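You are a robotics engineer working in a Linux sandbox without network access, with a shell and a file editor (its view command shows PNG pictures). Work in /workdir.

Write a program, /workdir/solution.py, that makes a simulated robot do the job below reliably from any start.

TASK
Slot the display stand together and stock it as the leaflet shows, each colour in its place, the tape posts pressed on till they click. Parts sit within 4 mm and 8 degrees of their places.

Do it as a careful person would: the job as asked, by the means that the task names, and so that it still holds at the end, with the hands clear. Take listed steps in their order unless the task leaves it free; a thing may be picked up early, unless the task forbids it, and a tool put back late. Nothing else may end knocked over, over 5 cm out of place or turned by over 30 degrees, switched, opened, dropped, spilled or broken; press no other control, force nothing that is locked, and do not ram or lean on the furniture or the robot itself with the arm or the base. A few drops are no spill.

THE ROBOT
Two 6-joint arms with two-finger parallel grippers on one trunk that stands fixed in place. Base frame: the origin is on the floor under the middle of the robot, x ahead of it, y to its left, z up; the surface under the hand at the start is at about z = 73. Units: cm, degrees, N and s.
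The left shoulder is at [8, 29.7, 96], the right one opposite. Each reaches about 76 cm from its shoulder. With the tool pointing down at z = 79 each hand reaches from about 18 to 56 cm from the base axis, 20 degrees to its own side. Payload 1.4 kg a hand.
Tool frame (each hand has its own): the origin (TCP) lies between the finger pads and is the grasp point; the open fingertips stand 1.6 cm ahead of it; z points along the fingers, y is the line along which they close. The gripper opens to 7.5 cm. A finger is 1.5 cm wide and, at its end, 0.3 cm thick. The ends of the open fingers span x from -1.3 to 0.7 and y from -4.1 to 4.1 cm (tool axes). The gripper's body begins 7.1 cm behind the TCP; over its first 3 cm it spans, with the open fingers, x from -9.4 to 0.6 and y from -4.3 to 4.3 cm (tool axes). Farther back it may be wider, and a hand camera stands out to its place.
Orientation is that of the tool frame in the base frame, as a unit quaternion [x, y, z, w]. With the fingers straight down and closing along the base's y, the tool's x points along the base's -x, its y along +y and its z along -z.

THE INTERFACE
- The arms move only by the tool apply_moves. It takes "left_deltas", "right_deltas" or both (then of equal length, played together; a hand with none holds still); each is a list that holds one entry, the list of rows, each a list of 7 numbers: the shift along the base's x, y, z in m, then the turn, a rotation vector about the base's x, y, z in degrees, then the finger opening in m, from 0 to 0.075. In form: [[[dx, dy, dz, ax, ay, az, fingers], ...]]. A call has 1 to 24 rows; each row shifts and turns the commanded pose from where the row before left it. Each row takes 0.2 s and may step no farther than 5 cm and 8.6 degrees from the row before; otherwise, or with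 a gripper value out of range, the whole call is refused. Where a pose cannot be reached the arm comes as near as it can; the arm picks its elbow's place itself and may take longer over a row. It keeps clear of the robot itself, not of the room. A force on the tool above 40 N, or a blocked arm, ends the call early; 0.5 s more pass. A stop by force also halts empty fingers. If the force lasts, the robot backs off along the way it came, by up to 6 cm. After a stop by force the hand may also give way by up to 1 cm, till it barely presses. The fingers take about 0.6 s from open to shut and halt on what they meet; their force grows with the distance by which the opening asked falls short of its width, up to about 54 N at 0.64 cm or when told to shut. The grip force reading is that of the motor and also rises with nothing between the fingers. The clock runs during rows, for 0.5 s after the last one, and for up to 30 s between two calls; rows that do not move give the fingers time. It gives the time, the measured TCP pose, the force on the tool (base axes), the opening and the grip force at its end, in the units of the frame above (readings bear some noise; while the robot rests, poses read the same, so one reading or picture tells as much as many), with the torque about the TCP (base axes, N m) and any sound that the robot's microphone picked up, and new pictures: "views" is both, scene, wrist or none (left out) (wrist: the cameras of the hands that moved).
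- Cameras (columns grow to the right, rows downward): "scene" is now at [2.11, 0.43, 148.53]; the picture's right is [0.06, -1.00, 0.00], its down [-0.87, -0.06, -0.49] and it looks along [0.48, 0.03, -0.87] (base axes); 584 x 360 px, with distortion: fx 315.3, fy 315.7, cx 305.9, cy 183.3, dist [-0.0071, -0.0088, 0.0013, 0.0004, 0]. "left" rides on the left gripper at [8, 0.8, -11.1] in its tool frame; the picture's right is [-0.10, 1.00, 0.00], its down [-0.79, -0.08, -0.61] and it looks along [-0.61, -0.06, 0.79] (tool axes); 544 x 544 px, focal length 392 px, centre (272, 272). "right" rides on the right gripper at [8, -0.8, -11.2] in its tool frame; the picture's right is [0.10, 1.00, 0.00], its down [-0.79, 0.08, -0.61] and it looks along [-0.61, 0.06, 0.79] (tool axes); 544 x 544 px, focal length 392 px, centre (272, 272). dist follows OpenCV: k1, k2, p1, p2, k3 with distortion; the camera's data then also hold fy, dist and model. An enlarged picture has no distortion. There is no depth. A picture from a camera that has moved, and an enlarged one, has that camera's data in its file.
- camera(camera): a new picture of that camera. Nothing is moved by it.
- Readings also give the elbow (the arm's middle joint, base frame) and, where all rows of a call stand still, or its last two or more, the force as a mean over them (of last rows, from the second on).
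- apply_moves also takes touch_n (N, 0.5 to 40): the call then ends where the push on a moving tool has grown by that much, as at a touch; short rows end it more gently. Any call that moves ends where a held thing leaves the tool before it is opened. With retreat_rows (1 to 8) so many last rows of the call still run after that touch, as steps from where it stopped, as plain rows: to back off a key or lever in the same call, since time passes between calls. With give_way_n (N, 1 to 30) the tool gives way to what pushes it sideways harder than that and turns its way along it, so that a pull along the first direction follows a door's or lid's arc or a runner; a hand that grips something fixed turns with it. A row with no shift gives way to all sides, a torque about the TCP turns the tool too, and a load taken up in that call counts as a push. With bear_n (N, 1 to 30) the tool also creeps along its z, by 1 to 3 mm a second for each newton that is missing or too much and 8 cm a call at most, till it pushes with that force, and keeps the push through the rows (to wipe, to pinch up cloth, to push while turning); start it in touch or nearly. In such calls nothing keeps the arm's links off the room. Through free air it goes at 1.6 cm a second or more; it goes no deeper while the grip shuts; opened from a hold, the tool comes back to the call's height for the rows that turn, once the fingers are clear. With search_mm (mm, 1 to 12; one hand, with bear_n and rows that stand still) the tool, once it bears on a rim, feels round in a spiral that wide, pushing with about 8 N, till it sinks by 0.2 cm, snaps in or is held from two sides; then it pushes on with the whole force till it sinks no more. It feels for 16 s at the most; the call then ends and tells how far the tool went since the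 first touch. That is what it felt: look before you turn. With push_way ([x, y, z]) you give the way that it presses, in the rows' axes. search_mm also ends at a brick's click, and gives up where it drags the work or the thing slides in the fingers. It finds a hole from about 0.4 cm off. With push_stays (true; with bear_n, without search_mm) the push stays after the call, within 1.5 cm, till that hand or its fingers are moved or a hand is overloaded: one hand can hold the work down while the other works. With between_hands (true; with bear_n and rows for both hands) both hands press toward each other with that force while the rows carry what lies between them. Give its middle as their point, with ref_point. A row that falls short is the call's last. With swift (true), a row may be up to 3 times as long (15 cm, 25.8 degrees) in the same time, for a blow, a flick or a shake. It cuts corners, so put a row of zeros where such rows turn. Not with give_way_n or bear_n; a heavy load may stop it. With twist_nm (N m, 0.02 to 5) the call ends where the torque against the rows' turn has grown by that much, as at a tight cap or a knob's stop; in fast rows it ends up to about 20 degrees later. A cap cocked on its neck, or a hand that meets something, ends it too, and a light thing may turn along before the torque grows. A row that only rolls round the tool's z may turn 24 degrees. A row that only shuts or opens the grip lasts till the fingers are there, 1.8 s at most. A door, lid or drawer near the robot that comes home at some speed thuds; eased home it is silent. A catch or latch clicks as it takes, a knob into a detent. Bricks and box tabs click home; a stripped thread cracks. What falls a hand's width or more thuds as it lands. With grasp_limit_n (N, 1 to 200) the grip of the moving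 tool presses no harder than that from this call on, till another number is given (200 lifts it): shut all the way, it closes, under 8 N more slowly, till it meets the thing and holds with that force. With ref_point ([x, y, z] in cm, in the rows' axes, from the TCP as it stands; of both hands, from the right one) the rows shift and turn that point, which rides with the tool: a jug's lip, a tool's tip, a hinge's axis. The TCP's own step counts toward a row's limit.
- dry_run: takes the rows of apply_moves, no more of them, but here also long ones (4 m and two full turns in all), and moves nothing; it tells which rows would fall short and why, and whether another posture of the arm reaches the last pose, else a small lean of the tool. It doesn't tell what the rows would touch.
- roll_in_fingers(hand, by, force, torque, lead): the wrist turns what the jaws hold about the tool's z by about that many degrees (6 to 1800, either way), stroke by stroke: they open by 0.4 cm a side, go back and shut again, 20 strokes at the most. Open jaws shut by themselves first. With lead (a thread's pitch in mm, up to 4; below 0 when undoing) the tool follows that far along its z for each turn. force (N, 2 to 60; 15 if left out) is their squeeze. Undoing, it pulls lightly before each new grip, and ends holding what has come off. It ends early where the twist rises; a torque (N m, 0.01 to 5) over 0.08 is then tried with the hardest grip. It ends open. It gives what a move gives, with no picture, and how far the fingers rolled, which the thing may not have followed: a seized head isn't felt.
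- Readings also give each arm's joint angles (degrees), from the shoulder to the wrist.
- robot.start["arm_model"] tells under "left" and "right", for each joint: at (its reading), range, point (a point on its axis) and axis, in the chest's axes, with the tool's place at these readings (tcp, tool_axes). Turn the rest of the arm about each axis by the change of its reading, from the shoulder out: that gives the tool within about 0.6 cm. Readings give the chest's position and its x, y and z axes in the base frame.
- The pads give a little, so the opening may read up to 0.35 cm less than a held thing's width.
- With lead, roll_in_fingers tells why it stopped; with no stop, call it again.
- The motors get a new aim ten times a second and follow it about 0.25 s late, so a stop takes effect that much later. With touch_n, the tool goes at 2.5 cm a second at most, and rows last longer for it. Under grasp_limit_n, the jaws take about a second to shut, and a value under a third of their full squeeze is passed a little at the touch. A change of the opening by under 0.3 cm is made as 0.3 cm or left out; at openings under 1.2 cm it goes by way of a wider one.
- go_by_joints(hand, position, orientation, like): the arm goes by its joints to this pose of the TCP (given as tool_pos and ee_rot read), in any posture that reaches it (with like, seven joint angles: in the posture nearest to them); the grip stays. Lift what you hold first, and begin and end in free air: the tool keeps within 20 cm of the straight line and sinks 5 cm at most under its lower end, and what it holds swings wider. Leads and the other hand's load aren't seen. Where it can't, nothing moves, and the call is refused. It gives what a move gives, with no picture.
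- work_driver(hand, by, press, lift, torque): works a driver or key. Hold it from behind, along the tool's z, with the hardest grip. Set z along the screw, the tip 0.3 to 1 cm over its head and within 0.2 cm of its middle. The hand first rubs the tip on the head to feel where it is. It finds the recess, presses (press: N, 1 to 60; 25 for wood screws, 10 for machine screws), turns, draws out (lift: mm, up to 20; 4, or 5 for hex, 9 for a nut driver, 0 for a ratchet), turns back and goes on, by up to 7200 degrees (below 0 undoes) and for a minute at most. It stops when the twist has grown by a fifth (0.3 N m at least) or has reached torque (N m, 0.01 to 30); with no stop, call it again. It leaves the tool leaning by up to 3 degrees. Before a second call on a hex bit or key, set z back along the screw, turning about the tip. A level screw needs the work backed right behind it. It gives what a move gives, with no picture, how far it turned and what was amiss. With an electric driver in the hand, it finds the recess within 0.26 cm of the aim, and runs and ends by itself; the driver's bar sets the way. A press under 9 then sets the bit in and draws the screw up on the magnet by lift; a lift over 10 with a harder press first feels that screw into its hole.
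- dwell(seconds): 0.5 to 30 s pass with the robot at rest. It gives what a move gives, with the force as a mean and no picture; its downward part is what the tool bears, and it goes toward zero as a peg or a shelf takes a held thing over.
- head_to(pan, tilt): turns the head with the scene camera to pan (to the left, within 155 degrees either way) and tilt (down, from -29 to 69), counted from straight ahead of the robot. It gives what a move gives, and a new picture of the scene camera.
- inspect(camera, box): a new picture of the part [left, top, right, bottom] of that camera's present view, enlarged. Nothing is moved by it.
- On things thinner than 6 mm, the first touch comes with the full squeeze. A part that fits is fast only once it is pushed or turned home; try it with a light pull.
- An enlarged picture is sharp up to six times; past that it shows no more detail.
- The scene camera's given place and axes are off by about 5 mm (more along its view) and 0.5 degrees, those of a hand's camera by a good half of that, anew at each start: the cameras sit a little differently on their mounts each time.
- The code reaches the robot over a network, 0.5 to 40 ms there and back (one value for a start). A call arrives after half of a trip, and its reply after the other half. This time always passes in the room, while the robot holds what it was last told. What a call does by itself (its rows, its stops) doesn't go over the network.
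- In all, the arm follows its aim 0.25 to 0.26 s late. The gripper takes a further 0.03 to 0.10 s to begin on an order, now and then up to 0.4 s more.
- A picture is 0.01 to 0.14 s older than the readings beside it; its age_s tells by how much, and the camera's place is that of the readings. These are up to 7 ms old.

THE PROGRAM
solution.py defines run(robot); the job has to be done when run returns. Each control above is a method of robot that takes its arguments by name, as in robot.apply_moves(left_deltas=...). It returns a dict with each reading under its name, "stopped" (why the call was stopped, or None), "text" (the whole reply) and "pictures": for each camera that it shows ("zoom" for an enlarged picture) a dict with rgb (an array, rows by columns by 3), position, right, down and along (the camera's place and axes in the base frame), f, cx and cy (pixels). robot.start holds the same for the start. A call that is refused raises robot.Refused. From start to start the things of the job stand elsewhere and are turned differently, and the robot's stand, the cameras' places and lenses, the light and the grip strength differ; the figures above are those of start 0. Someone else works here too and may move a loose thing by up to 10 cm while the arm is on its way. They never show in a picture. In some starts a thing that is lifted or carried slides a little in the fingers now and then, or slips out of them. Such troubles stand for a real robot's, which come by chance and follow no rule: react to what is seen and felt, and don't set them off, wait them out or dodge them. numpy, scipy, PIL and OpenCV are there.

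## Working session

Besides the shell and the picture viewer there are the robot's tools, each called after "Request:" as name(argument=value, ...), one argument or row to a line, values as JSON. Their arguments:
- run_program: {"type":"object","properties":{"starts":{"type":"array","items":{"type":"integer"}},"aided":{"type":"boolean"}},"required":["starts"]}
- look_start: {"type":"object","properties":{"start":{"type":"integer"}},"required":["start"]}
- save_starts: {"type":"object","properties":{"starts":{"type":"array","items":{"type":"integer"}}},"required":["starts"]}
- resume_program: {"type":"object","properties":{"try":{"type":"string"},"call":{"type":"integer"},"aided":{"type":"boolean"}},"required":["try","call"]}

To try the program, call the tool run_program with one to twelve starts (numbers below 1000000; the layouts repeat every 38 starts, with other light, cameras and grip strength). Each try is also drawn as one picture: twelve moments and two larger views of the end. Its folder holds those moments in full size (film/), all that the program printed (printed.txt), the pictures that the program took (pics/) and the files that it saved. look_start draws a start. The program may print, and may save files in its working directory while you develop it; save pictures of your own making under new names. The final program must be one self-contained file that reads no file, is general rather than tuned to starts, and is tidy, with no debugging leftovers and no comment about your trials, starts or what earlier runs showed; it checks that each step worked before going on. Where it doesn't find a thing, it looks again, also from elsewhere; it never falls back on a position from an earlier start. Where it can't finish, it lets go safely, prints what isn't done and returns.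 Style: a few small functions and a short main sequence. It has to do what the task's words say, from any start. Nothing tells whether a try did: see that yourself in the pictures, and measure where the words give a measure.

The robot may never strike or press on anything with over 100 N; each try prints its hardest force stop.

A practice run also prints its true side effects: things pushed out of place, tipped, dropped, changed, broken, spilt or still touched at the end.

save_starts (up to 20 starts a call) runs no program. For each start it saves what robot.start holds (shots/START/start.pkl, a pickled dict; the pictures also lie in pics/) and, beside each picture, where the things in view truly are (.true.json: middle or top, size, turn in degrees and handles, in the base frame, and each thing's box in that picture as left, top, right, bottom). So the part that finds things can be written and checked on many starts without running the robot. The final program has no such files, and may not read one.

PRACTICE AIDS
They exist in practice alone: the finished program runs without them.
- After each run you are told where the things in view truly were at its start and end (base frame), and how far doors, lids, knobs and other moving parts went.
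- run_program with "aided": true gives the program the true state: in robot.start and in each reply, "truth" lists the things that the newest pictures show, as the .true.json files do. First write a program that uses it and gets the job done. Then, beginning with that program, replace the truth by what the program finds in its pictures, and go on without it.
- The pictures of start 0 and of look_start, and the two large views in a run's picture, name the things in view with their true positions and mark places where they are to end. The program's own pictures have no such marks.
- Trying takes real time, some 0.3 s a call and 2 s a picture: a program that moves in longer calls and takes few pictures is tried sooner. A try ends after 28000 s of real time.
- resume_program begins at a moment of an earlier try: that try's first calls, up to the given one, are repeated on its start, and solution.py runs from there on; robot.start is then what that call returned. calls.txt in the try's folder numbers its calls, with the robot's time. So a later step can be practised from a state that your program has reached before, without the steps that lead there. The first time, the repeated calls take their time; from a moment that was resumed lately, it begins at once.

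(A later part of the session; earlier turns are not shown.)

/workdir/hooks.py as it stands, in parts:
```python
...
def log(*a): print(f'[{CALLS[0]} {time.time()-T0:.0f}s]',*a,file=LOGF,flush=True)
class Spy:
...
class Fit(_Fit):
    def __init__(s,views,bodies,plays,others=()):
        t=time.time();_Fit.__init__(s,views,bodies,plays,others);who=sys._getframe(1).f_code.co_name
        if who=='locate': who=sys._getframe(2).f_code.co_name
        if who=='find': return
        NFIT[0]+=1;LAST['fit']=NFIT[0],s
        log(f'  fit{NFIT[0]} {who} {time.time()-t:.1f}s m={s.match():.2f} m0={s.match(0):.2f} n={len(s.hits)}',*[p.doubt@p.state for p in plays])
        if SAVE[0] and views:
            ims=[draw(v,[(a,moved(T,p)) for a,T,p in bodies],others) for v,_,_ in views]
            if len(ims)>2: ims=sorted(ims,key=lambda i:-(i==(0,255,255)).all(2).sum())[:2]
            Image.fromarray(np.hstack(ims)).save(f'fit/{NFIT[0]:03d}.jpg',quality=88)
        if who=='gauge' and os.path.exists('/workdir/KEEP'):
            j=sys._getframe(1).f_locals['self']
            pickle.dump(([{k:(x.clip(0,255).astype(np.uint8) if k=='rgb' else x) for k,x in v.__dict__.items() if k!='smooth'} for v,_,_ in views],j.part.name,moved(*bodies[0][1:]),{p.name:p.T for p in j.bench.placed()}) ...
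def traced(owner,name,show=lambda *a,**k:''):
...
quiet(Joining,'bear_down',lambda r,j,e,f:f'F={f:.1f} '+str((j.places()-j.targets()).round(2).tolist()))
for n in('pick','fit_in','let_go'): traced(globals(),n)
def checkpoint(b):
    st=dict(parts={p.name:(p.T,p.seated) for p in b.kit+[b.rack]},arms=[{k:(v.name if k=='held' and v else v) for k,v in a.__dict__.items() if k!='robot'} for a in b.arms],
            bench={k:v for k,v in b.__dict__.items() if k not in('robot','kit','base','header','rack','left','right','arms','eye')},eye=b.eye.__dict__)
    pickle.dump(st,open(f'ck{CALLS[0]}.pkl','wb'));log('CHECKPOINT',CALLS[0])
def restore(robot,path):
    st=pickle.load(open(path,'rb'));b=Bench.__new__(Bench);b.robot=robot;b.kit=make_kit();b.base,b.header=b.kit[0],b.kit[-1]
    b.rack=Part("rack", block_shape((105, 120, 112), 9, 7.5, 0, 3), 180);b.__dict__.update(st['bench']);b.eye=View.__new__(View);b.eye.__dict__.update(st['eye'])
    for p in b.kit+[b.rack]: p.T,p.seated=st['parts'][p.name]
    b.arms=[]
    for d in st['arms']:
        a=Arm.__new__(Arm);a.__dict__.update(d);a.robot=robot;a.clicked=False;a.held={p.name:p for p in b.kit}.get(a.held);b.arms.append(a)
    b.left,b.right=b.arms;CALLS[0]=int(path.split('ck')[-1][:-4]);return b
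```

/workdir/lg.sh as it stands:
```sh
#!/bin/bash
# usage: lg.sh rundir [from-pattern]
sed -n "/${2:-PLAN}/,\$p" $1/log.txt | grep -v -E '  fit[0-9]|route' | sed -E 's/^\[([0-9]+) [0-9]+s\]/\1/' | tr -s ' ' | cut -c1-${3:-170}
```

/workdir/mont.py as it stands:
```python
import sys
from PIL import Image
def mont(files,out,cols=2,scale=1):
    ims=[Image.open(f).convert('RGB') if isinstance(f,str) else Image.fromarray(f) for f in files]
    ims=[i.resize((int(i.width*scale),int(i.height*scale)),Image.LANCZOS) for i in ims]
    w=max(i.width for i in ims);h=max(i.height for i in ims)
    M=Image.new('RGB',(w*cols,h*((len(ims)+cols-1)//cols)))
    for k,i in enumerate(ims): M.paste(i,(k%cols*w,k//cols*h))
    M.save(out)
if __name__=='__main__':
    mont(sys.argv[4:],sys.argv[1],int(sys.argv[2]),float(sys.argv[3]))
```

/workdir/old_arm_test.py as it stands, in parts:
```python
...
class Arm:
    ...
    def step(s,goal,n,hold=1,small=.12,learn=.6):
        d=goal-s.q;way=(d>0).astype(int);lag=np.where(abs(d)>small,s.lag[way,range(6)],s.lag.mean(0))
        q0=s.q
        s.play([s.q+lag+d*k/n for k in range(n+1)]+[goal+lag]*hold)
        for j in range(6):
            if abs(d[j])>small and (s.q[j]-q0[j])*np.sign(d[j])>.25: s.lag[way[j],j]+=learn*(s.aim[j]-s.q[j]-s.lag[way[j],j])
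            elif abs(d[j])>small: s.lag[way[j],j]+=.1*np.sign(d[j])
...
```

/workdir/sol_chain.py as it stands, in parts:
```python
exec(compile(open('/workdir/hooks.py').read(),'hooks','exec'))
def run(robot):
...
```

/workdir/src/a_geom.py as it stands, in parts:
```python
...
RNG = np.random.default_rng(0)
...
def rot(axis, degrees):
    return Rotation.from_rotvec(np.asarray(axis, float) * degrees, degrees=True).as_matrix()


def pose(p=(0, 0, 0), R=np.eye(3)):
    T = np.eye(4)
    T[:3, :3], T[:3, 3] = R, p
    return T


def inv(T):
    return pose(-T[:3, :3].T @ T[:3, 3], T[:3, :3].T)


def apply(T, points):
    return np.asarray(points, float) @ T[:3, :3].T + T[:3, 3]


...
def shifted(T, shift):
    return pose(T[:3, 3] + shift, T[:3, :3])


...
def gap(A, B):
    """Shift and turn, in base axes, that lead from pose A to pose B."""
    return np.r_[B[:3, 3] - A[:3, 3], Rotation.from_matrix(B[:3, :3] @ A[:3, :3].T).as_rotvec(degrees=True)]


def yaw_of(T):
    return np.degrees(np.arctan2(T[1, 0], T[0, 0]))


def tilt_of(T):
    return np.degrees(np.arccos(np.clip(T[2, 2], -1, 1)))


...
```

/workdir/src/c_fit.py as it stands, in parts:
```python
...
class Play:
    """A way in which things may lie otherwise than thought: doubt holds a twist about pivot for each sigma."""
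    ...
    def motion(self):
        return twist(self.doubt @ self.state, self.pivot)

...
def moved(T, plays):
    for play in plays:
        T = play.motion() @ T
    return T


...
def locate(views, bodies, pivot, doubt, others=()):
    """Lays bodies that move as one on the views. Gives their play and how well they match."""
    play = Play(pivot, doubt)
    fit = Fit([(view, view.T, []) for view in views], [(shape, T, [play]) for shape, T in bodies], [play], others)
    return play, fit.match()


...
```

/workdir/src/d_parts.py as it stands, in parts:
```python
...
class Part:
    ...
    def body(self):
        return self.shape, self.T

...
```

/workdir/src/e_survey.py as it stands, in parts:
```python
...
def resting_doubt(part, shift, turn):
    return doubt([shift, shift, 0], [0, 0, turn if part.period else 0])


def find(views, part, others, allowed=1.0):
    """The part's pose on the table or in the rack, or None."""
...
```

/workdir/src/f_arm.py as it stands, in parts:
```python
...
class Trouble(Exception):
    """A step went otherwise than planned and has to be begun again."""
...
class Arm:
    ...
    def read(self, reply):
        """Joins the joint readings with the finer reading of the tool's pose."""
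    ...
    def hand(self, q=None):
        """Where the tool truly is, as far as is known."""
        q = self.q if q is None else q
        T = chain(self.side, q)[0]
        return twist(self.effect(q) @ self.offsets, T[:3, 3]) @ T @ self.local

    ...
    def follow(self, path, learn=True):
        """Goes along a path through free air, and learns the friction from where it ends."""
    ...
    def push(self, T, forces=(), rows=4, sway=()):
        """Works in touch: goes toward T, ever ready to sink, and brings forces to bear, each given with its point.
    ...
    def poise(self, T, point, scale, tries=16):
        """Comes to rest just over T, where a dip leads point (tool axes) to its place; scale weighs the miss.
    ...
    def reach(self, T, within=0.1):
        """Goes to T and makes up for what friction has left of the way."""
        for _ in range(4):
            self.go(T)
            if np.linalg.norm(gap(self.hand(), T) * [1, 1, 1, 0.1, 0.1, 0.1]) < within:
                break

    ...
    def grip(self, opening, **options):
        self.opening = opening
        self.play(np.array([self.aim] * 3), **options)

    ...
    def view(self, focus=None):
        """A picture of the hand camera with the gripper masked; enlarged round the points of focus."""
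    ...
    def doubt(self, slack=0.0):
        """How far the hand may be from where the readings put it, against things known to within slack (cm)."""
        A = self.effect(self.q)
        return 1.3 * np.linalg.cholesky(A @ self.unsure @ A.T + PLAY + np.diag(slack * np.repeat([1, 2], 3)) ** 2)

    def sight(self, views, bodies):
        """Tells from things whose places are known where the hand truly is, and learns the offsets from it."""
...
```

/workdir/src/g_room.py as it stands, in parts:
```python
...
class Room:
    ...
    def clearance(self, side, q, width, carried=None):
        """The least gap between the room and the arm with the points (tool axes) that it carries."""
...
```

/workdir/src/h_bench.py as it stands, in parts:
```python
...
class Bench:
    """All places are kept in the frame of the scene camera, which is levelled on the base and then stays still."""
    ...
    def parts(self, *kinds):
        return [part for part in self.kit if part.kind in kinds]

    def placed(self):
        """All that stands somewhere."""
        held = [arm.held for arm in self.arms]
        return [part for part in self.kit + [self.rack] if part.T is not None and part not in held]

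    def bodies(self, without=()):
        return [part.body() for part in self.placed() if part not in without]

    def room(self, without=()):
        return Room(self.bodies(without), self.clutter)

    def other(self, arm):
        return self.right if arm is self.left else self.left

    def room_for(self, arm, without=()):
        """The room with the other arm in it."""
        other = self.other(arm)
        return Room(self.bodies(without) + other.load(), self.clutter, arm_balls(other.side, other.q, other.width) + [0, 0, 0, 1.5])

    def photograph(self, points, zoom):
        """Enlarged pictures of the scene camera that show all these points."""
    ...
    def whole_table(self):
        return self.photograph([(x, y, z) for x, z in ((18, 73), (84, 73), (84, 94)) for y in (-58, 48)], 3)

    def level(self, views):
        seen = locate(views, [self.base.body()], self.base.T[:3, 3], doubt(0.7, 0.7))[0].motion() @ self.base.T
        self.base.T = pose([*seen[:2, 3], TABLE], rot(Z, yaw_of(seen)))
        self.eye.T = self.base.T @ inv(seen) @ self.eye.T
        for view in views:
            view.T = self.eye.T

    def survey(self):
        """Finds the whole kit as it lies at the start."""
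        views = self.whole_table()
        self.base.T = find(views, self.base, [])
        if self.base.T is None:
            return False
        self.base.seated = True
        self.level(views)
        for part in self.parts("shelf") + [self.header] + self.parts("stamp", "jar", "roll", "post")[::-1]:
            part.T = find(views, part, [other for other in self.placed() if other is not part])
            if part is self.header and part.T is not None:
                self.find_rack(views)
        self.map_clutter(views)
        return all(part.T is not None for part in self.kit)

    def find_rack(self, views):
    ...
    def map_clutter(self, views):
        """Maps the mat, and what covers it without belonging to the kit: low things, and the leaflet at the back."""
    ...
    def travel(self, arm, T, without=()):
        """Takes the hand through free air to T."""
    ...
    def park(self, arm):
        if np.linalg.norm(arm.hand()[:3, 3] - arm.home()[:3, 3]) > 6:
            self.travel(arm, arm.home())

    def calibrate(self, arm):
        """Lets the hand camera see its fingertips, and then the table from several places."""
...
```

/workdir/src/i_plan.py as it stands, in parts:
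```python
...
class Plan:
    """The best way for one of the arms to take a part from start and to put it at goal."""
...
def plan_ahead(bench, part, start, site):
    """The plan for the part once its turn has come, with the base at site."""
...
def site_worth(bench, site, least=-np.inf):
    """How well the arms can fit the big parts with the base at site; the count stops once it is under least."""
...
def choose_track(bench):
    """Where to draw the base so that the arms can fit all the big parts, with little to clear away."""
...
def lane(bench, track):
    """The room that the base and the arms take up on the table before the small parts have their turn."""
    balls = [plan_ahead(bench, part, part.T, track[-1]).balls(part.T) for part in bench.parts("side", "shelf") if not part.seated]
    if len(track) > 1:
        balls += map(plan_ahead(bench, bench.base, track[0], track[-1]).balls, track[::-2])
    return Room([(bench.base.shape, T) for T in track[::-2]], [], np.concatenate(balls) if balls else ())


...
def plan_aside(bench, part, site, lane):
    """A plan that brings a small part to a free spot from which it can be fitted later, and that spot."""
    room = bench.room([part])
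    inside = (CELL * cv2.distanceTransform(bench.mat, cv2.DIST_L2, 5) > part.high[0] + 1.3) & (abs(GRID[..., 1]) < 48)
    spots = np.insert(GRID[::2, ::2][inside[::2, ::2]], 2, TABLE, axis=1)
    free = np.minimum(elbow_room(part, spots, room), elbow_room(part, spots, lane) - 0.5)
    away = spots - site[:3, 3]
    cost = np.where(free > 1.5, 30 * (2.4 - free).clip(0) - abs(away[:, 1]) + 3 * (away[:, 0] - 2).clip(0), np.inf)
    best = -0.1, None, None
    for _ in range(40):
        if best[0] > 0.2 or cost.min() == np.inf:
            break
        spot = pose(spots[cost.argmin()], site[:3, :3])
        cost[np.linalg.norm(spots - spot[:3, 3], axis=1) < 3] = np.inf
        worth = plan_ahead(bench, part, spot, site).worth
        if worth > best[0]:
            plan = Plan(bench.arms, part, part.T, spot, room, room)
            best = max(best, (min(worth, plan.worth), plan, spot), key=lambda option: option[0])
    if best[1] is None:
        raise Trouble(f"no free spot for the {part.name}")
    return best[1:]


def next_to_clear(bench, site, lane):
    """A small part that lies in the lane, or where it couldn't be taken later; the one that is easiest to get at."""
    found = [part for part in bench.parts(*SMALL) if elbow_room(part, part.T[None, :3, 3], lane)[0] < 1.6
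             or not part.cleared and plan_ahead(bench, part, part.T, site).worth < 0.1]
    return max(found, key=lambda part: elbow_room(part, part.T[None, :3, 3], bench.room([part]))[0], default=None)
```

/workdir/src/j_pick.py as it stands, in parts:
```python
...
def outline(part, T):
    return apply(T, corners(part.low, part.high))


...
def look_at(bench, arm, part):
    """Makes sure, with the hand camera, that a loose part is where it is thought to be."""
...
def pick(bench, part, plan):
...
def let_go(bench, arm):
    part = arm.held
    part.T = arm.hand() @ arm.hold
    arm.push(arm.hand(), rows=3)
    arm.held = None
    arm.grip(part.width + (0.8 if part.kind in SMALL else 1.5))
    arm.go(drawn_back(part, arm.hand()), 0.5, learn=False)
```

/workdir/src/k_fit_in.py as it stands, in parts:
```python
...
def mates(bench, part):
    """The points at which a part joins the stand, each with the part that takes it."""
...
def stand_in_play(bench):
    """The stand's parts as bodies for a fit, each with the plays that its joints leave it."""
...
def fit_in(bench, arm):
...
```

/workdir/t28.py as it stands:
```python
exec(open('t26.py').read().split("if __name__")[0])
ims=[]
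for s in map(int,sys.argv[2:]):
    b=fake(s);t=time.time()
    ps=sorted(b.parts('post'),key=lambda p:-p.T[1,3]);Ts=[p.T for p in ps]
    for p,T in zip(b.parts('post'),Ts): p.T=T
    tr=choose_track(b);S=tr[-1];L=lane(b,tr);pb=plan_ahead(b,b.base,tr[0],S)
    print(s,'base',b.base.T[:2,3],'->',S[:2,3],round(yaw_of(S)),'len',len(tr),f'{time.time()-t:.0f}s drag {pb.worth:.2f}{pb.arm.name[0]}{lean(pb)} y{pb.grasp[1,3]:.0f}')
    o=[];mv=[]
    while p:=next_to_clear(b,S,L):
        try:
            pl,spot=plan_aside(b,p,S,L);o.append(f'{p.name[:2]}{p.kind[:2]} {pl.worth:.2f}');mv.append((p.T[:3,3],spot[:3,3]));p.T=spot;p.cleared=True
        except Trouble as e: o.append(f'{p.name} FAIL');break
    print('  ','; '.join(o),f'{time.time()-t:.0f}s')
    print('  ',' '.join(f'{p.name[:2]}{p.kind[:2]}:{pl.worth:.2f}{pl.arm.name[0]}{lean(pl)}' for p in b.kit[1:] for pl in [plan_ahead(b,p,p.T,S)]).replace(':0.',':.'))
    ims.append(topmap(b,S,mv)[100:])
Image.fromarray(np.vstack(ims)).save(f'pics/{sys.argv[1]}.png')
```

```bash
cd /workdir && python3 - <<'E'
a=open('t16.py').read().split("if __name__")[0]
b=open('t26.py').read().split('\n',1)[1].split("if __name__")[0]
open('fake.py','w').write(a+b)
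s=open('t28.py').read().split('\n',1)[1]
open('t28.py','w').write("exec(open('fake.py').read())\n"+s)
E
(python3 t28.py a 5 14 32 > o1.txt 2>&1 & python3 t28.py b 37 29 3 > o2.txt 2>&1; wait); cat o1.txt o2.txt; python3 mont.py pics/c.png 2 1 pics/a.png pics/b.png
```

```text
5 base [62.03 -9.82] -> [46.5 -6. ] 5 len 17 6s drag 1.03r20 y-11
   reja 1.11; orst 1.16; puro 1.02; tero 1.14; test 0.88; blja 1.15; piro 1.13; blst 1.09; lepo 1.08; mipo 1.00; grja 1.10 28s
   risi:.57l65 lesi:.97l40 whsh:.91r25 pish:1.04r30 yesh:.86r45 lepo:.60l30 mipo:.64r25 ripo:.65r25 tero:.35r30 piro:.37r30 puro:.34r40 reja:1.08r25 goja:1.03r35 grja:.95l50 blja:.93r55 orst:.53r15 blst:.55r15 test:.55r15 hehe:.66l65
14 base [60.58 -3.69] -> [48. -4.] 5 len 13 4s drag 1.02r20 y-11
   goja 1.14; mipo 0.81; lepo 1.11; puro 1.07; blst 1.10; tero 1.13 22s
   risi:.82l65 lesi:.90l55 whsh:1.05r30 pish:1.05r25 yesh:.40r45 lepo:.56r35 mipo:.54l35 ripo:.63r25 tero:.33r35 piro:.35r30 puro:.36r35 reja:1.08l20 goja:1.02r35 grja:1.02r35 blja:.97r45 orst:.44l15 blst:.50l15 test:.44l30 hehe:.39l65
32 base [55.91 -5.63] -> [40.5 -6. ] 0 len 16 6s drag 1.06r10 y-11
   goja 0.99; lepo 0.87; grja 1.13; puro 0.88; orst 1.14; blja 0.79; tero 0.99 27s
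   risi:.90l55 lesi:1.01l30 whsh:1.11r15 pish:1.10r15 yesh:1.06r25 lepo:.66r20 mipo:.70r15 ripo:.74r10 tero:.36l15 piro:.40r25 puro:.30r40 reja:1.10l15 goja:.97r15 grja:1.02r35 blja:.78r15 orst:.54r15 blst:.52l15 test:.48l15 hehe:.51l55
37 base [62.04  4.86] -> [45.  4.] 0 len 18 4s drag 1.02l20 y11
   test 1.14; lepo 1.04; tero 1.14; orst 1.15; reja 1.16; puro 1.08; grja 1.12 24s
   risi:.94l45 lesi:.94l45 whsh:1.05r30 pish:1.04r30 yesh:.91r45 lepo:.65l20 mipo:.58r30 ripo:.61r30 tero:.30r40 piro:.35l40 puro:.35l30 reja:1.11l15 goja:1.03l35 grja:1.02l35 blja:.99l40 orst:.55l15 blst:.54l15 test:.52l15 hehe:.50l65
29 base [66.17  5.02] -> [46.5  6. ] 0 len 20 4s drag 0.94r40 y-11
   grja 1.15; lepo 0.96; blja 1.05; blst 1.08; orst 0.97; puro 1.16; mipo 0.36; ripo 1.06 27s
   risi:.86l65 lesi:.54l55 whsh:1.01r35 pish:1.01r40 yesh:.36r45 lepo:.66l20 mipo:.64l25 ripo:.59r30 tero:.28l40 piro:.31r40 puro:.35l30 reja:1.05l35 goja:1.04l35 grja:1.05r35 blja:1.07r35 orst:.44r30 blst:.54l15 test:.53l15 hehe:.14l65
3 base [52.7   9.18] -> [37.5 10. ] -5 len 21 5s drag 1.00r15 y-11
   puro 1.03; tero 1.12; grja 0.89; reja 1.01; orst 1.14 26s
   risi:.96l40 lesi:.59l35 whsh:1.11r20 pish:1.08r20 yesh:1.01r35 lepo:.67l20 mipo:.59r30 ripo:.67r20 tero:.41l10 piro:.30l45 puro:.39l30 reja:1.00l40 goja:1.03l35 grja:.89r35 blja:.73l20 orst:.50l15 blst:.50l15 test:.54l15 hehe:.49l60
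```

View /workdir/pics/c.png

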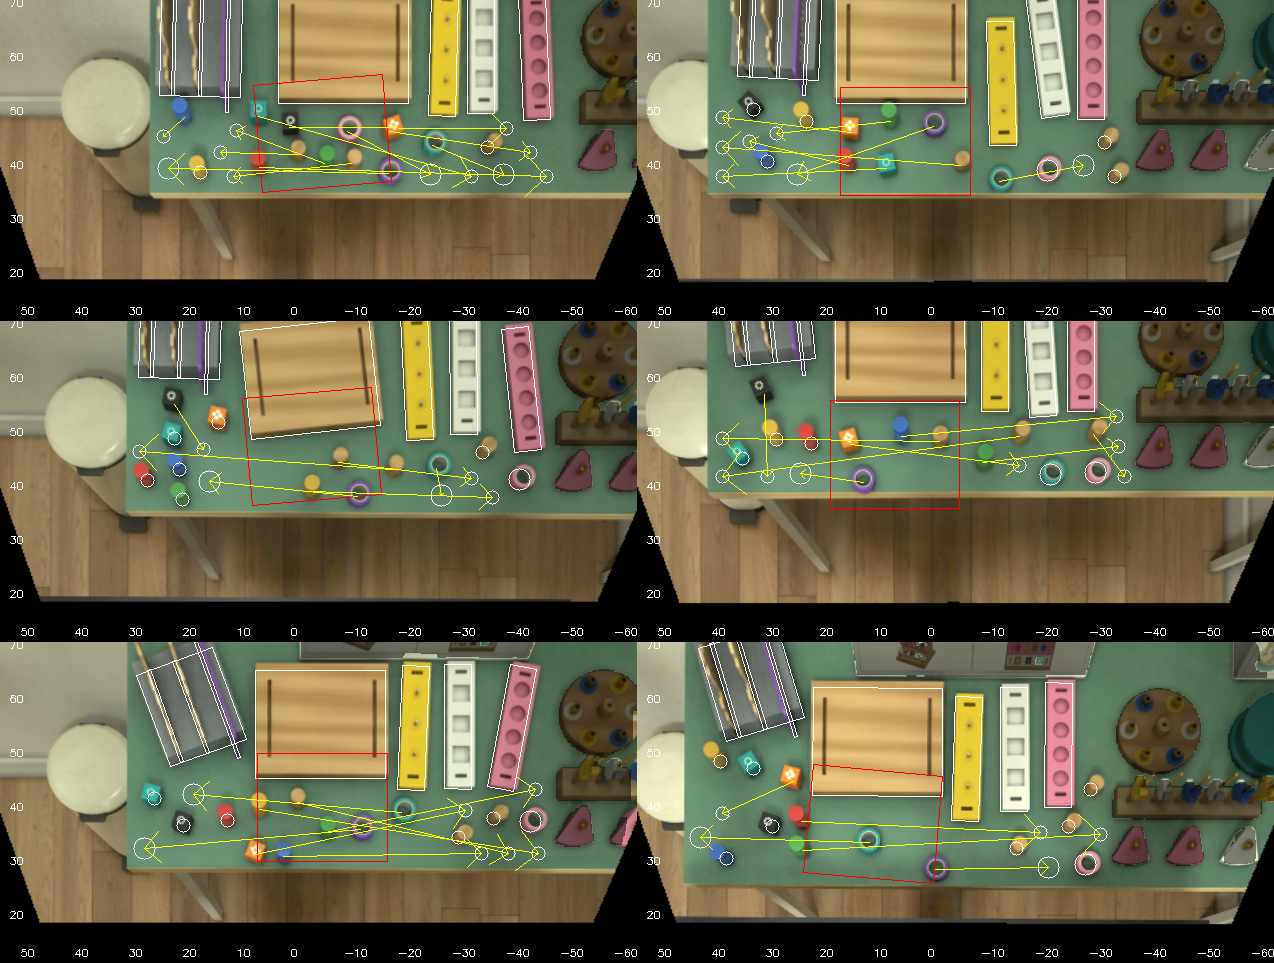

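```bash
cd /workdir && python3 - <<'E'
s=open('src/i_plan.py').read()
s=s.replace('''    cost = np.where(free > 1.5, 30 * (2.4 - free).clip(0) - abs(away[:, 1]) + 3 * (away[:, 0] - 2).clip(0), np.inf)
''','''    cost = 30 * (2.4 - free).clip(0) - abs(away[:, 1]) + 3 * (away[:, 0] - 2).clip(0)
    cost = np.where(free > 1.5, cost + 0.7 * np.linalg.norm(spots - part.T[:3, 3], axis=1), np.inf)
''')
open('src/i_plan.py','w').write(s)

s=open('src/h_bench.py').read()
s=s.replace('''        self.map_clutter(views)
        return all(part.T is not None for part in self.kit)
''','''        if any(part.T is None for part in self.kit):
            return False
        for post, T in zip(self.parts("post"), sorted((post.T for post in self.parts("post")), key=lambda T: -T[1, 3])):
            post.T = T
        self.map_clutter(views)
        return True
''')
open('src/h_bench.py','w').write(s)
E
cat >> src/j_pick.py <<'E'


def set_down(bench, arm, spot):
    T, foot = spot @ inv(arm.hold), spot[:3, 3]
    bench.travel(arm, shifted(T, 4.5 * Z))
    arm.sight([arm.view()], bench.bodies())
    arm.reach(shifted(T, 1.0 * Z), 0.3)
    arm.push(shifted(T, -0.2 * Z), [(foot, -1.5 * Z)])
    let_go(bench, arm)


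def set_aside(bench, part, site, lane):
    arm = bench.holder(part)
    plan, spot = plan_aside(bench, part, site, lane, [arm] if arm else bench.arms)
    if not arm:
        pick(bench, part, plan)
    set_down(bench, plan.arm, spot)
    part.T, part.cleared = spot, True


def pinch_base(bench, plan):
    """Sets one finger into a slot and pinches the strip beside it."""
    arm, base, outward = plan.arm, bench.base, np.sign(plan.grasp[1, 3]) * Y
    for attempt in range(5):
        arm.opening = 3.2
        (bench.travel if attempt == 0 else Arm.go)(*[bench][attempt:], arm, shifted(base.T @ plan.grasp, 3.5 * Z))
        look_at(bench, arm, base)
        T = base.T @ shifted(plan.grasp, outward * (arm.width / 2 - 1.22 + 0.04 * attempt * RNG.normal()))
        rim, tip = shifted(T, 1.05 * Z), FINGER_END - outward * arm.width / 2
        arm.poise(rim, tip, base.T[:3, :2] / [0.2, 0.04])
        arm.dip(rim, tip, 0.9)
        arm.push(T, [(apply(T, tip), -1.5 * Z)])
        arm.grip(0)
        if abs(arm.width - base.width + 0.1) < 0.3:
            return
        arm.go(shifted(arm.hand(), 2.5 * Z), 0.5, learn=False)
    raise Trouble("can't get hold of the base")


def draw_base(bench, track):
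    base, plan = bench.base, plan_ahead(bench, bench.base, track[0], track[-1])
    arm = plan.arm
    pinch_base(bench, plan)
    hold = inv(arm.hand()) @ base.T
    try:
        for first in range(0, len(track), 6):
            arm.follow(np.array([arm.joints(T @ inv(hold)) for T in track[first:first + 6]]), learn=False)
        arm.reach(track[-1] @ inv(hold), 0.4)
        arm.push(arm.hand())
    finally:
        base.T = level_pose(arm.hand() @ hold)
        arm.grip(base.width + 0.4)
        arm.go(shifted(arm.hand(), 3.5 * Z), 0.5, learn=False)
E
python3 - <<'E'
s=open('/workdir/src/j_pick.py').read()
s=s.replace('''    for attempt in range(5):
        arm.opening = 3.2
        (bench.travel if attempt == 0 else Arm.go)(*[bench][attempt:], arm, shifted(base.T @ plan.grasp, 3.5 * Z))
''','''    for attempt in range(5):
        arm.opening = 3.2
        bench.travel(arm, shifted(base.T @ plan.grasp, 3.5 * Z))
''')
s=s.replace('''    arm = bench.holder(part)
    plan, spot = plan_aside(bench, part, site, lane, [arm] if arm else bench.arms)
    if not arm:
        pick(bench, part, plan)
    set_down(bench, plan.arm, spot)
    part.T, part.cleared = spot, True
''','''    plan, spot = plan_aside(bench, part, site, lane)
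    pick(bench, part, plan)
    set_down(bench, plan.arm, spot)
    part.cleared = True
''')
s=s.replace('''    arm.push(shifted(T, -0.2 * Z), [(foot, -1.5 * Z)])
    let_go(bench, arm)
''','''    arm.push(shifted(T, -0.2 * Z), [(foot, -1.5 * Z)])
    let_go(bench, arm)
    part.T = level_pose(part.T, spot[2, 3])
''').replace('''    T, foot = spot @ inv(arm.hold), spot[:3, 3]''','''    part, T, foot = arm.held, spot @ inv(arm.hold), spot[:3, 3]''')
s=s.replace("level_pose(arm.hand() @ hold)","level_pose(arm.hand() @ hold, TABLE)")
open('/workdir/src/j_pick.py','w').write(s)
s=open('/workdir/src/a_geom.py').read()
s=s.replace('''def tilt_of(T):''','''def level_pose(T, z):
    return pose([*T[:2, 3], z], rot(Z, yaw_of(T)))


def tilt_of(T):''')
open('/workdir/src/a_geom.py','w').write(s)
s=open('/workdir/src/h_bench.py').read()
s=s.replace("pose([*seen[:2, 3], TABLE], rot(Z, yaw_of(seen)))","level_pose(seen, TABLE)")
open('/workdir/src/h_bench.py','w').write(s)
E
cat > src/l_check.py <<'E'
# ---------------------------------------------------------------- looking round between the steps

def refit_stand(bench, views):
    """Follows the stand, which may have slid, with all that it carries."""
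    stand = stand_in_play(bench)
    whole = Play(bench.base.T[:3, 3], resting_doubt(bench.base, 0.7, 3))
    joints = [plays[0] for part, (_, _, plays) in stand.items() if part.kind in ("side", "shelf")]
    fit = Fit([(view, view.T, []) for view in views], [(shape, T, plays + [whole]) for shape, T, plays in stand.values()],
              [whole, *joints], bench.bodies(stand))
    if fit.match() > 0.45:
        for part, (_, T, plays) in stand.items():
            part.T = moved(T, plays + [whole])
    for part in bench.parts("roll", "jar", "stamp", "header"):
        if part.seated:
            host = mates(bench, part)[0][1]
            part.T = host.T @ inv(host.seat) @ part.seat
    return fit.match() > 0.45


def refit_loose(bench, views, part):
    sigma = doubt([0.3, 0.3, 0], [1, 0, 1]) if part.kind in ("side", "header") else resting_doubt(part, 0.4, 4)
    play, match = locate(views, [part.body()], part.T[:3, 3], sigma, bench.bodies([part]))
    part.T = play.motion() @ part.T if match > 0.5 else None


def look_round(bench):
    """Parks the hands, looks whether everything is where it is thought to be, and finds again what isn't."""
    for arm in bench.arms:
        bench.park(arm)
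    views = bench.photograph(np.concatenate([outline(part, part.T) for part in bench.placed()]), 3)
    if not refit_stand(bench, views):
        raise Trouble("can't make out the stand")
    loose = [part for part in bench.kit if not part.seated and not bench.holder(part)]
    for part in loose:
        if part.T is not None:
            refit_loose(bench, views, part)
    lost = [part for part in loose if part.T is None]
    views = lost and bench.whole_table()
    for part in lost:
        part.T, part.cleared = find(views, part, bench.placed()), False
        if part.T is None:
            raise Trouble(f"can't find the {part.name}")
E
cat > src/m_main.py <<'E'
# ---------------------------------------------------------------- the job

def back_off(bench):
    """After trouble: notes what has slipped out, and lifts the hands clear of the work."""
    for arm in bench.arms:
        if arm.held and arm.width < 0.5 * arm.held.width:
            arm.held.T, arm.held = None, None
        with contextlib.suppress(Trouble):
            if not arm.held and arm.opening == 0:
                arm.grip(min(7.5, arm.width + 1))
            if bench.room().clearance(arm.side, arm.q, arm.width) < 4:
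                arm.go(shifted(arm.hand(), 4 * Z), 0.5, learn=False)


def persist(bench, step, *args, tries=5):
    """Does a step and looks round; after trouble it backs off, looks round and begins the step again."""
    for left in range(tries)[::-1]:
        try:
            step(bench, *args)
            break
        except Trouble:
            back_off(bench)
            if not left:
                raise
            look_round(bench)
    look_round(bench)


def make_room(bench):
    """Draws the base into reach, after clearing its way."""
    for _ in range(4):
        track = [bench.base.T] if site_worth(bench, bench.base.T) > 0.15 else choose_track(bench)
        free = lane(bench, track)
        for _ in range(20):
            if not (part := next_to_clear(bench, track[-1], free)):
                break
            persist(bench, set_aside, part, track[-1], free)
        if len(track) == 1:
            return
        persist(bench, draw_base, track, tries=1)


def mount(bench, part):
    if not bench.holder(part):
        seat = bench.base.T @ part.seat
        pick(bench, part, Plan(bench.arms, part, part.T, seat, bench.room([part]), bench.room([part])))
    arm = bench.holder(part)
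    fit_in(bench, arm)
    bench.park(bench.other(arm))
    let_go(bench, arm)
    part.seated = True


def get_ready(bench):
    if not any(bench.survey() for _ in range(3)):
        raise Trouble("can't find the whole kit")
    for arm in bench.arms:
        bench.calibrate(arm)
    look_round(bench)


def run(robot):
    bench = Bench(robot)
    get_ready(bench)
    make_room(bench)
    for part in bench.kit[1:]:
        persist(bench, mount, part)
E
python3 - <<'E'
s=open('/workdir/src/h_bench.py').read()
s=s.replace('''    def room_for(self, arm''','''    def holder(self, part):
        return next((arm for arm in self.arms if arm.held is part), None)

    def room_for(self, arm''')
s=s.replace('''        held = [arm.held for arm in self.arms]
        return [part for part in self.kit + [self.rack] if part.T is not None and part not in held]''','''        return [part for part in self.kit + [self.rack] if part.T is not None and not self.holder(part)]''')
open('/workdir/src/h_bench.py','w').write(s)
s=open('/workdir/hooks.py').read()
s=s.replace("for n in('pick','fit_in','let_go'): traced(globals(),n)","""for n in('fit_in','set_aside','draw_base','pinch_base','back_off','mount'): traced(globals(),n)
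traced(globals(),'pick',lambda r,b,p,pl:f'{pl.arm.name} worth {pl.worth:.2f} lean {np.degrees(np.arccos(-pl.grasp[2,2])):.0f} width {pl.arm.width}')
traced(globals(),'choose_track',lambda r,b:f'{r[0][:2,3]}->{r[-1][:2,3]} {yaw_of(r[-1]):.0f}')
_look_round=look_round
def look_round(b):
    old={p:p.T for p in b.kit};t=time.time()
    try: _look_round(b)
    except Trouble as e: log('! look_round',e);raise
    ch=[f'{p.name} '+('found '+str(p.T[:3,3]) if old[p] is None else str(gap(old[p],p.T)[[0,1,5]].round(1))) for p in b.kit if p.T is not None and (p is b.base or not p.seated) and (old[p] is None or np.linalg.norm(gap(old[p],p.T)[:2])>.25)]
    log('look',f'{time.time()-t:.0f}s',*ch);checkpoint(b)""")
s=s.replace("(p.T,p.seated) for","(p.T,p.seated,p.cleared) for").replace("p.T,p.seated=st['parts'][p.name]","p.T,p.seated,p.cleared=(*st['parts'][p.name],False)[:3]")
s=s.replace("if who=='find': return","if who in('find','refit_loose'): return")
s=s.replace(";log('CHECKPOINT',CALLS[0])","")
open('/workdir/hooks.py','w').write(s)
E
cat > solution.py <<'E'
exec(compile(open('/workdir/hooks.py').read(),'hooks','exec'))
def run(robot):
    if os.path.exists('/workdir/RESUME'): b=restore(Spy(robot),open('/workdir/RESUME').read().strip())
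    else:
        b=Bench(Spy(robot));get_ready(b)
    if not b.kit[1].seated: make_room(b)
    if os.path.exists('/workdir/STOP'): return
    for part in b.kit[1:]:
        if not part.seated: persist(b,mount,part)
E
cp solution.py sol_chain.py; rm -f RESUME KEEP; touch STOP
```

```text
(no output)
```

Request:
run_program(
  starts=[3],
)

```text
start 3: the program ran to its end; ended at 385 s after 207 calls; force stops 0; side effects: none; picture: runs/037_start3/film.png
truly, at the start (base frame, cm): stand base middle [51.5, 9.5, 73.9], turned -90.0 degrees; stepped side middle [61.0, 37.7, 83.5], turned -73.0 degrees; stepped side middle [62.5, 33.0, 83.5], turned -73.0 degrees; header sign middle [63.4, 28.0, 76.4], turned 17.0 degrees; stand shelf middle [50.3, -15.7, 73.5], turned 1.0 degrees; stand shelf middle [51.2, -24.0, 73.5], turned 0.0 degrees; stand shelf middle [48.5, -7.1, 74.0], turned -1.0 degrees; washi tape roll middle [32.9, 10.9, 73.7], turned -102.0 degrees; flower stamp middle [44.2, 25.0, 74.2], turned -15.0 degrees; washi tape roll middle [29.1, -29.1, 73.7], turned -43.0 degrees; flower stamp middle [35.7, 28.9, 74.2], turned 163.0 degrees; washi tape roll middle [27.9, -1.4, 73.7], turned -119.0 degrees; flower stamp middle [46.5, 32.5, 74.2], turned -148.0 degrees; glitter jar middle [36.6, 23.4, 74.9], turned 114.0 degrees; glitter jar middle [47.7, 38.5, 74.9], turned 96.0 degrees; glitter jar middle [31.3, 23.3, 74.9], turned 73.0 degrees
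truly, at the end (base frame, cm): stand base middle [37.8, 9.5, 73.9], turned -92.0 degrees; stepped side middle [61.0, 37.7, 83.5], turned -73.0 degrees; stepped side middle [62.5, 33.0, 83.5], turned -73.0 degrees; header sign middle [63.4, 28.0, 76.4], turned 17.0 degrees; stand shelf middle [50.3, -15.7, 73.5], turned 1.0 degrees; stand shelf middle [51.2, -24.0, 73.5], turned 0.0 degrees; stand shelf middle [48.5, -7.1, 74.0], turned -1.0 degrees; washi tape roll middle [33.3, 42.0, 73.7], turned 103.0 degrees; flower stamp middle [39.3, 33.9, 74.2], turned -4.0 degrees; washi tape roll middle [29.1, -29.1, 73.7], turned -43.0 degrees; flower stamp middle [35.7, 28.9, 74.2], turned 163.0 degrees; washi tape roll middle [28.6, -22.0, 73.7], turned -63.0 degrees; flower stamp middle [46.5, 32.5, 74.2], turned -148.0 degrees; glitter jar middle [38.9, 40.6, 74.9], turned -70.0 degrees; glitter jar middle [47.7, 38.5, 74.9], turned 96.0 degrees; glitter jar middle [35.0, 36.3, 74.9], turned 113.0 degrees
```

```bash
cd /workdir
./lg.sh runs/037_start3 choose 200; tail -1 runs/037_start3/log.txt; rm STOP
```

```text
37 > choose_track
37 < choose_track [51.75 9.18]->[37.5 10. ] -5
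37 > set_aside purple roll
37 > pick purple roll
46 < pick left worth 1.03 lean 30 width 4.08
62 look 6s
62 > set_aside teal roll
62 > pick teal roll
70 < pick left worth 1.12 lean 10 width 4.07
84 look 3s
84 > set_aside green jar
84 > pick green jar
92 < pick left worth 0.88 lean 10 width 2.66
106 look 4s
106 > set_aside red jar
106 > pick red jar
114 < pick left worth 1.13 lean 10 width 2.68
128 look 3s
128 > set_aside orange stamp
128 > pick orange stamp
136 < pick left worth 1.14 lean 10 width 2.89
148 look 3s
148 > draw_base
148 > pinch_base
179 look 4s base [ 0.2 -0.4 -0.3]
179 > choose_track
179 < choose_track [39.29 9.05]->[37.5 10. ] -0
179 > draw_base
179 > pinch_base
207 look 4s base [ 0.3 -0.4 -0.6]
[207 204s] look 4s base [ 0.3 -0.4 -0.6]
```

Request:
run_program(
  starts=[3,5,14,29],
)

```text
start 3: the program crashed; ended at 3195 s after 1768 calls; force stops 0; side effects: fs sign is still touched; picture: runs/038_start3/film.png
truly, at the start (base frame, cm): stand base middle [51.5, 9.5, 73.9], turned -90.0 degrees; stepped side middle [61.0, 37.7, 83.5], turned -73.0 degrees; stepped side middle [62.5, 33.0, 83.5], turned -73.0 degrees; header sign middle [63.4, 28.0, 76.4], turned 17.0 degrees; stand shelf middle [50.3, -15.7, 73.5], turned 1.0 degrees; stand shelf middle [51.2, -24.0, 73.5], turned 0.0 degrees; stand shelf middle [48.5, -7.1, 74.0], turned -1.0 degrees; washi tape roll middle [32.9, 10.9, 73.7], turned -102.0 degrees; flower stamp middle [44.2, 25.0, 74.2], turned -15.0 degrees; washi tape roll middle [29.1, -29.1, 73.7], turned -43.0 degrees; flower stamp middle [35.7, 28.9, 74.2], turned 163.0 degrees; washi tape roll middle [27.9, -1.4, 73.7], turned -119.0 degrees; flower stamp middle [46.5, 32.5, 74.2], turned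 -148.0 degrees; glitter jar middle [36.6, 23.4, 74.9], turned 114.0 degrees; glitter jar middle [47.7, 38.5, 74.9], turned 96.0 degrees; glitter jar middle [31.3, 23.3, 74.9], turned 73.0 degrees
truly, at the end (base frame, cm): stand base middle [38.8, 9.5, 73.9], turned -92.0 degrees; stepped side middle [40.3, 18.9, 84.2], turned -92.0 degrees; stepped side middle [39.1, 0.0, 84.2], turned -92.0 degrees; header sign middle [51.4, 11.5, 93.8], turned -83.0 degrees; stand shelf middle [33.7, 9.6, 78.1], turned 86.0 degrees; stand shelf middle [38.6, 9.5, 82.1], turned 87.0 degrees; stand shelf middle [43.5, 9.3, 86.6], turned 87.0 degrees; washi tape roll middle [43.7, 15.0, 87.3], turned 16.0 degrees; flower stamp middle [33.9, 15.3, 79.2], turned -3.0 degrees; washi tape roll middle [43.4, 9.4, 87.3], turned -43.0 degrees; flower stamp middle [33.6, 9.7, 79.2], turned 87.0 degrees; washi tape roll middle [43.0, 3.8, 87.3], turned -32.0 degrees; flower stamp middle [33.2, 4.1, 79.2], turned 176.0 degrees; glitter jar middle [38.8, 16.1, 83.9], turned 64.0 degrees; glitter jar middle [38.5, 11.7, 83.9], turned 167.0 degrees; glitter jar middle [38.3, 7.3, 83.9], turned 8.0 degrees
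Traceback (most recent call last):
  File "solution.py", line 9, in run
    if not part.seated: persist(b,mount,part)
                        ~~~~~~~^^^^^^^^^^^^^^
  File "/workdir/src/m_main.py", line 19, in persist
    step(bench, *args)
    ~~~~^^^^^^^^^^^^^^
  File "hooks", line 38, in g
  File "/workdir/src/m_main.py", line 48, in mount
    fit_in(bench, arm)
    ~~~~~~^^^^^^^^^^^^
  File "hooks", line 38, in g
  File "/workdir/src/k_fit_in.py", line 160, in fit_in
    raise Trouble(f"the {part.name} won't go in")
<run_path>.Trouble: the header won't go in

start 5: the program ran to its end; ended at 2165 s after 1217 calls; force stops 0; side effects: none; picture: runs/038_start5/film.png
truly, at the start (base frame, cm): stand base middle [61.5, -10.5, 73.9], turned -90.0 degrees; stepped side middle [62.1, 20.8, 83.5], turned -91.0 degrees; stepped side middle [62.0, 15.8, 83.5], turned -91.0 degrees; header sign middle [61.4, 10.8, 76.4], turned -1.0 degrees; stand shelf middle [61.2, -36.0, 73.5], turned 0.0 degrees; stand shelf middle [60.0, -45.9, 73.5], turned 2.0 degrees; stand shelf middle [60.7, -29.0, 74.0], turned -2.0 degrees; washi tape roll middle [43.8, -26.9, 73.7], turned -97.0 degrees; flower stamp middle [46.3, -19.1, 74.2], turned -161.0 degrees; washi tape roll middle [46.3, -11.4, 73.7], turned 13.0 degrees; flower stamp middle [47.1, -0.6, 74.2], turned -86.0 degrees; washi tape roll middle [38.6, -18.9, 73.7], turned 122.0 degrees; flower stamp middle [49.2, 5.1, 74.2], turned -90.0 degrees; glitter jar middle [39.7, 5.1, 74.9], turned -90.0 degrees; glitter jar middle [38.7, 15.9, 74.9], turned -24.0 degrees; glitter jar middle [40.5, -7.1, 74.9], turned 5.0 degrees
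truly, at the end (base frame, cm): stand base middle [47.1, -7.7, 73.9], turned -87.0 degrees; stepped side middle [47.2, 1.9, 83.5], turned -87.0 degrees; stepped side middle [48.1, -17.1, 83.5], turned -87.0 degrees; header sign middle [55.5, -7.2, 92.5], turned -87.0 degrees; stand shelf middle [41.1, -8.0, 78.0], turned 93.0 degrees; stand shelf middle [46.4, -7.7, 81.5], turned 93.0 degrees; stand shelf middle [51.7, -7.4, 85.5], turned 93.0 degrees; washi tape roll middle [51.4, -1.9, 86.2], turned 101.0 degrees; flower stamp middle [40.9, -2.4, 79.1], turned -176.0 degrees; washi tape roll middle [51.7, -7.4, 86.2], turned -148.0 degrees; flower stamp middle [41.2, -8.0, 79.1], turned -178.0 degrees; washi tape roll middle [52.0, -13.0, 86.2], turned 170.0 degrees; flower stamp middle [41.5, -13.6, 79.1], turned -87.0 degrees; glitter jar middle [46.1, -1.1, 83.3], turned -70.0 degrees; glitter jar middle [46.4, -5.5, 83.3], turned -51.0 degrees; glitter jar middle [46.6, -9.9, 83.3], turned 7.0 degrees

start 14: the program crashed; ended at 20 s after 21 calls; force stops 0; side effects: none; picture: runs/038_start14/film.png
truly, at the start (base frame, cm): stand base middle [59.7, -3.7, 73.9], turned -84.0 degrees; stepped side middle [68.9, 25.4, 83.5], turned -91.0 degrees; stepped side middle [68.8, 20.4, 83.5], turned -91.0 degrees; header sign middle [68.1, 15.4, 76.4], turned -1.0 degrees; stand shelf middle [61.0, -32.1, 73.5], turned 1.0 degrees; stand shelf middle [57.9, -42.8, 73.5], turned 6.0 degrees; stand shelf middle [59.8, -23.4, 74.0], turned 3.0 degrees; washi tape roll middle [43.3, -27.1, 73.7], turned -63.0 degrees; flower stamp middle [51.3, 13.2, 74.2], turned -102.0 degrees; washi tape roll middle [41.2, -42.4, 73.7], turned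 17.0 degrees; flower stamp middle [54.7, 21.4, 74.2], turned -103.0 degrees; washi tape roll middle [38.0, -12.6, 73.7], turned 105.0 degrees; flower stamp middle [48.3, 21.4, 74.2], turned 165.0 degrees; glitter jar middle [40.6, 26.3, 74.9], turned -70.0 degrees; glitter jar middle [38.6, -3.8, 74.9], turned -30.0 degrees; glitter jar middle [37.1, 19.8, 74.9], turned 67.0 degrees
truly, at the end (base frame, cm): stand base middle [59.7, -3.7, 73.9], turned -84.0 degrees; stepped side middle [68.9, 25.4, 83.5], turned -91.0 degrees; stepped side middle [68.8, 20.4, 83.5], turned -91.0 degrees; header sign middle [68.1, 15.4, 76.4], turned -1.0 degrees; stand shelf middle [61.0, -32.1, 73.5], turned 1.0 degrees; stand shelf middle [57.9, -42.8, 73.5], turned 6.0 degrees; stand shelf middle [59.8, -23.4, 74.0], turned 3.0 degrees; washi tape roll middle [43.3, -27.1, 73.7], turned -63.0 degrees; flower stamp middle [51.3, 13.2, 74.2], turned -102.0 degrees; washi tape roll middle [41.2, -42.4, 73.7], turned 17.0 degrees; flower stamp middle [54.7, 21.4, 74.2], turned -103.0 degrees; washi tape roll middle [38.0, -12.6, 73.7], turned 105.0 degrees; flower stamp middle [48.3, 21.4, 74.2], turned 165.0 degrees; glitter jar middle [40.6, 26.3, 74.9], turned -70.0 degrees; glitter jar middle [38.6, -3.8, 74.9], turned -30.0 degrees; glitter jar middle [37.1, 19.8, 74.9], turned 67.0 degrees
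Traceback (most recent call last):
  File "solution.py", line 5, in run
    b=Bench(Spy(robot));get_ready(b)
                        ~~~~~~~~~^^^
  File "/workdir/src/m_main.py", line 56, in get_ready
    raise Trouble("can't find the whole kit")
<run_path>.Trouble: can't find the whole kit

start 29: the program ran to its end; ended at 2189 s after 1274 calls; force stops 0; side effects: none; picture: runs/038_start29/film.png
truly, at the start (base frame, cm): stand base middle [66.5, 4.5, 73.9], turned -90.0 degrees; stepped side middle [72.6, 33.5, 83.5], turned -84.0 degrees; stepped side middle [73.1, 28.5, 83.5], turned -84.0 degrees; header sign middle [73.0, 23.5, 76.4], turned 6.0 degrees; stand shelf middle [65.2, -21.2, 73.5], turned 3.0 degrees; stand shelf middle [66.2, -29.0, 73.5], turned 0.0 degrees; stand shelf middle [66.2, -13.0, 74.0], turned 0.0 degrees; washi tape roll middle [43.1, -23.3, 73.7], turned -155.0 degrees; flower stamp middle [48.7, 13.8, 74.2], turned 16.0 degrees; washi tape roll middle [43.3, -31.6, 73.7], turned 135.0 degrees; flower stamp middle [58.0, 29.8, 74.2], turned -157.0 degrees; washi tape roll middle [41.8, 11.3, 73.7], turned -40.0 degrees; flower stamp middle [46.2, 33.8, 74.2], turned -54.0 degrees; glitter jar middle [49.0, 21.0, 74.9], turned 132.0 degrees; glitter jar middle [49.7, 27.4, 74.9], turned 164.0 degrees; glitter jar middle [45.3, -10.6, 74.9], turned 144.0 degrees
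truly, at the end (base frame, cm): stand base middle [47.7, 4.6, 73.9], turned -89.0 degrees; stepped side middle [48.2, 14.0, 83.5], turned -89.0 degrees; stepped side middle [48.4, -4.9, 83.5], turned -89.0 degrees; header sign middle [56.3, 4.6, 92.5], turned -89.0 degrees; stand shelf middle [41.8, 4.5, 78.0], turned 91.0 degrees; stand shelf middle [47.1, 4.5, 81.5], turned 91.0 degrees; stand shelf middle [52.4, 4.6, 85.5], turned 91.0 degrees; washi tape roll middle [52.3, 10.2, 86.2], turned -80.0 degrees; flower stamp middle [41.7, 10.1, 79.1], turned 1.0 degrees; washi tape roll middle [52.3, 4.6, 86.2], turned -135.0 degrees; flower stamp middle [41.8, 4.5, 79.1], turned -178.0 degrees; washi tape roll middle [52.4, -1.0, 86.2], turned -12.0 degrees; flower stamp middle [41.8, -1.1, 79.1], turned -90.0 degrees; glitter jar middle [47.0, 11.2, 83.3], turned 58.0 degrees; glitter jar middle [47.1, 6.8, 83.3], turned -104.0 degrees; glitter jar middle [47.2, 2.3, 83.3], turned -140.0 degrees
```

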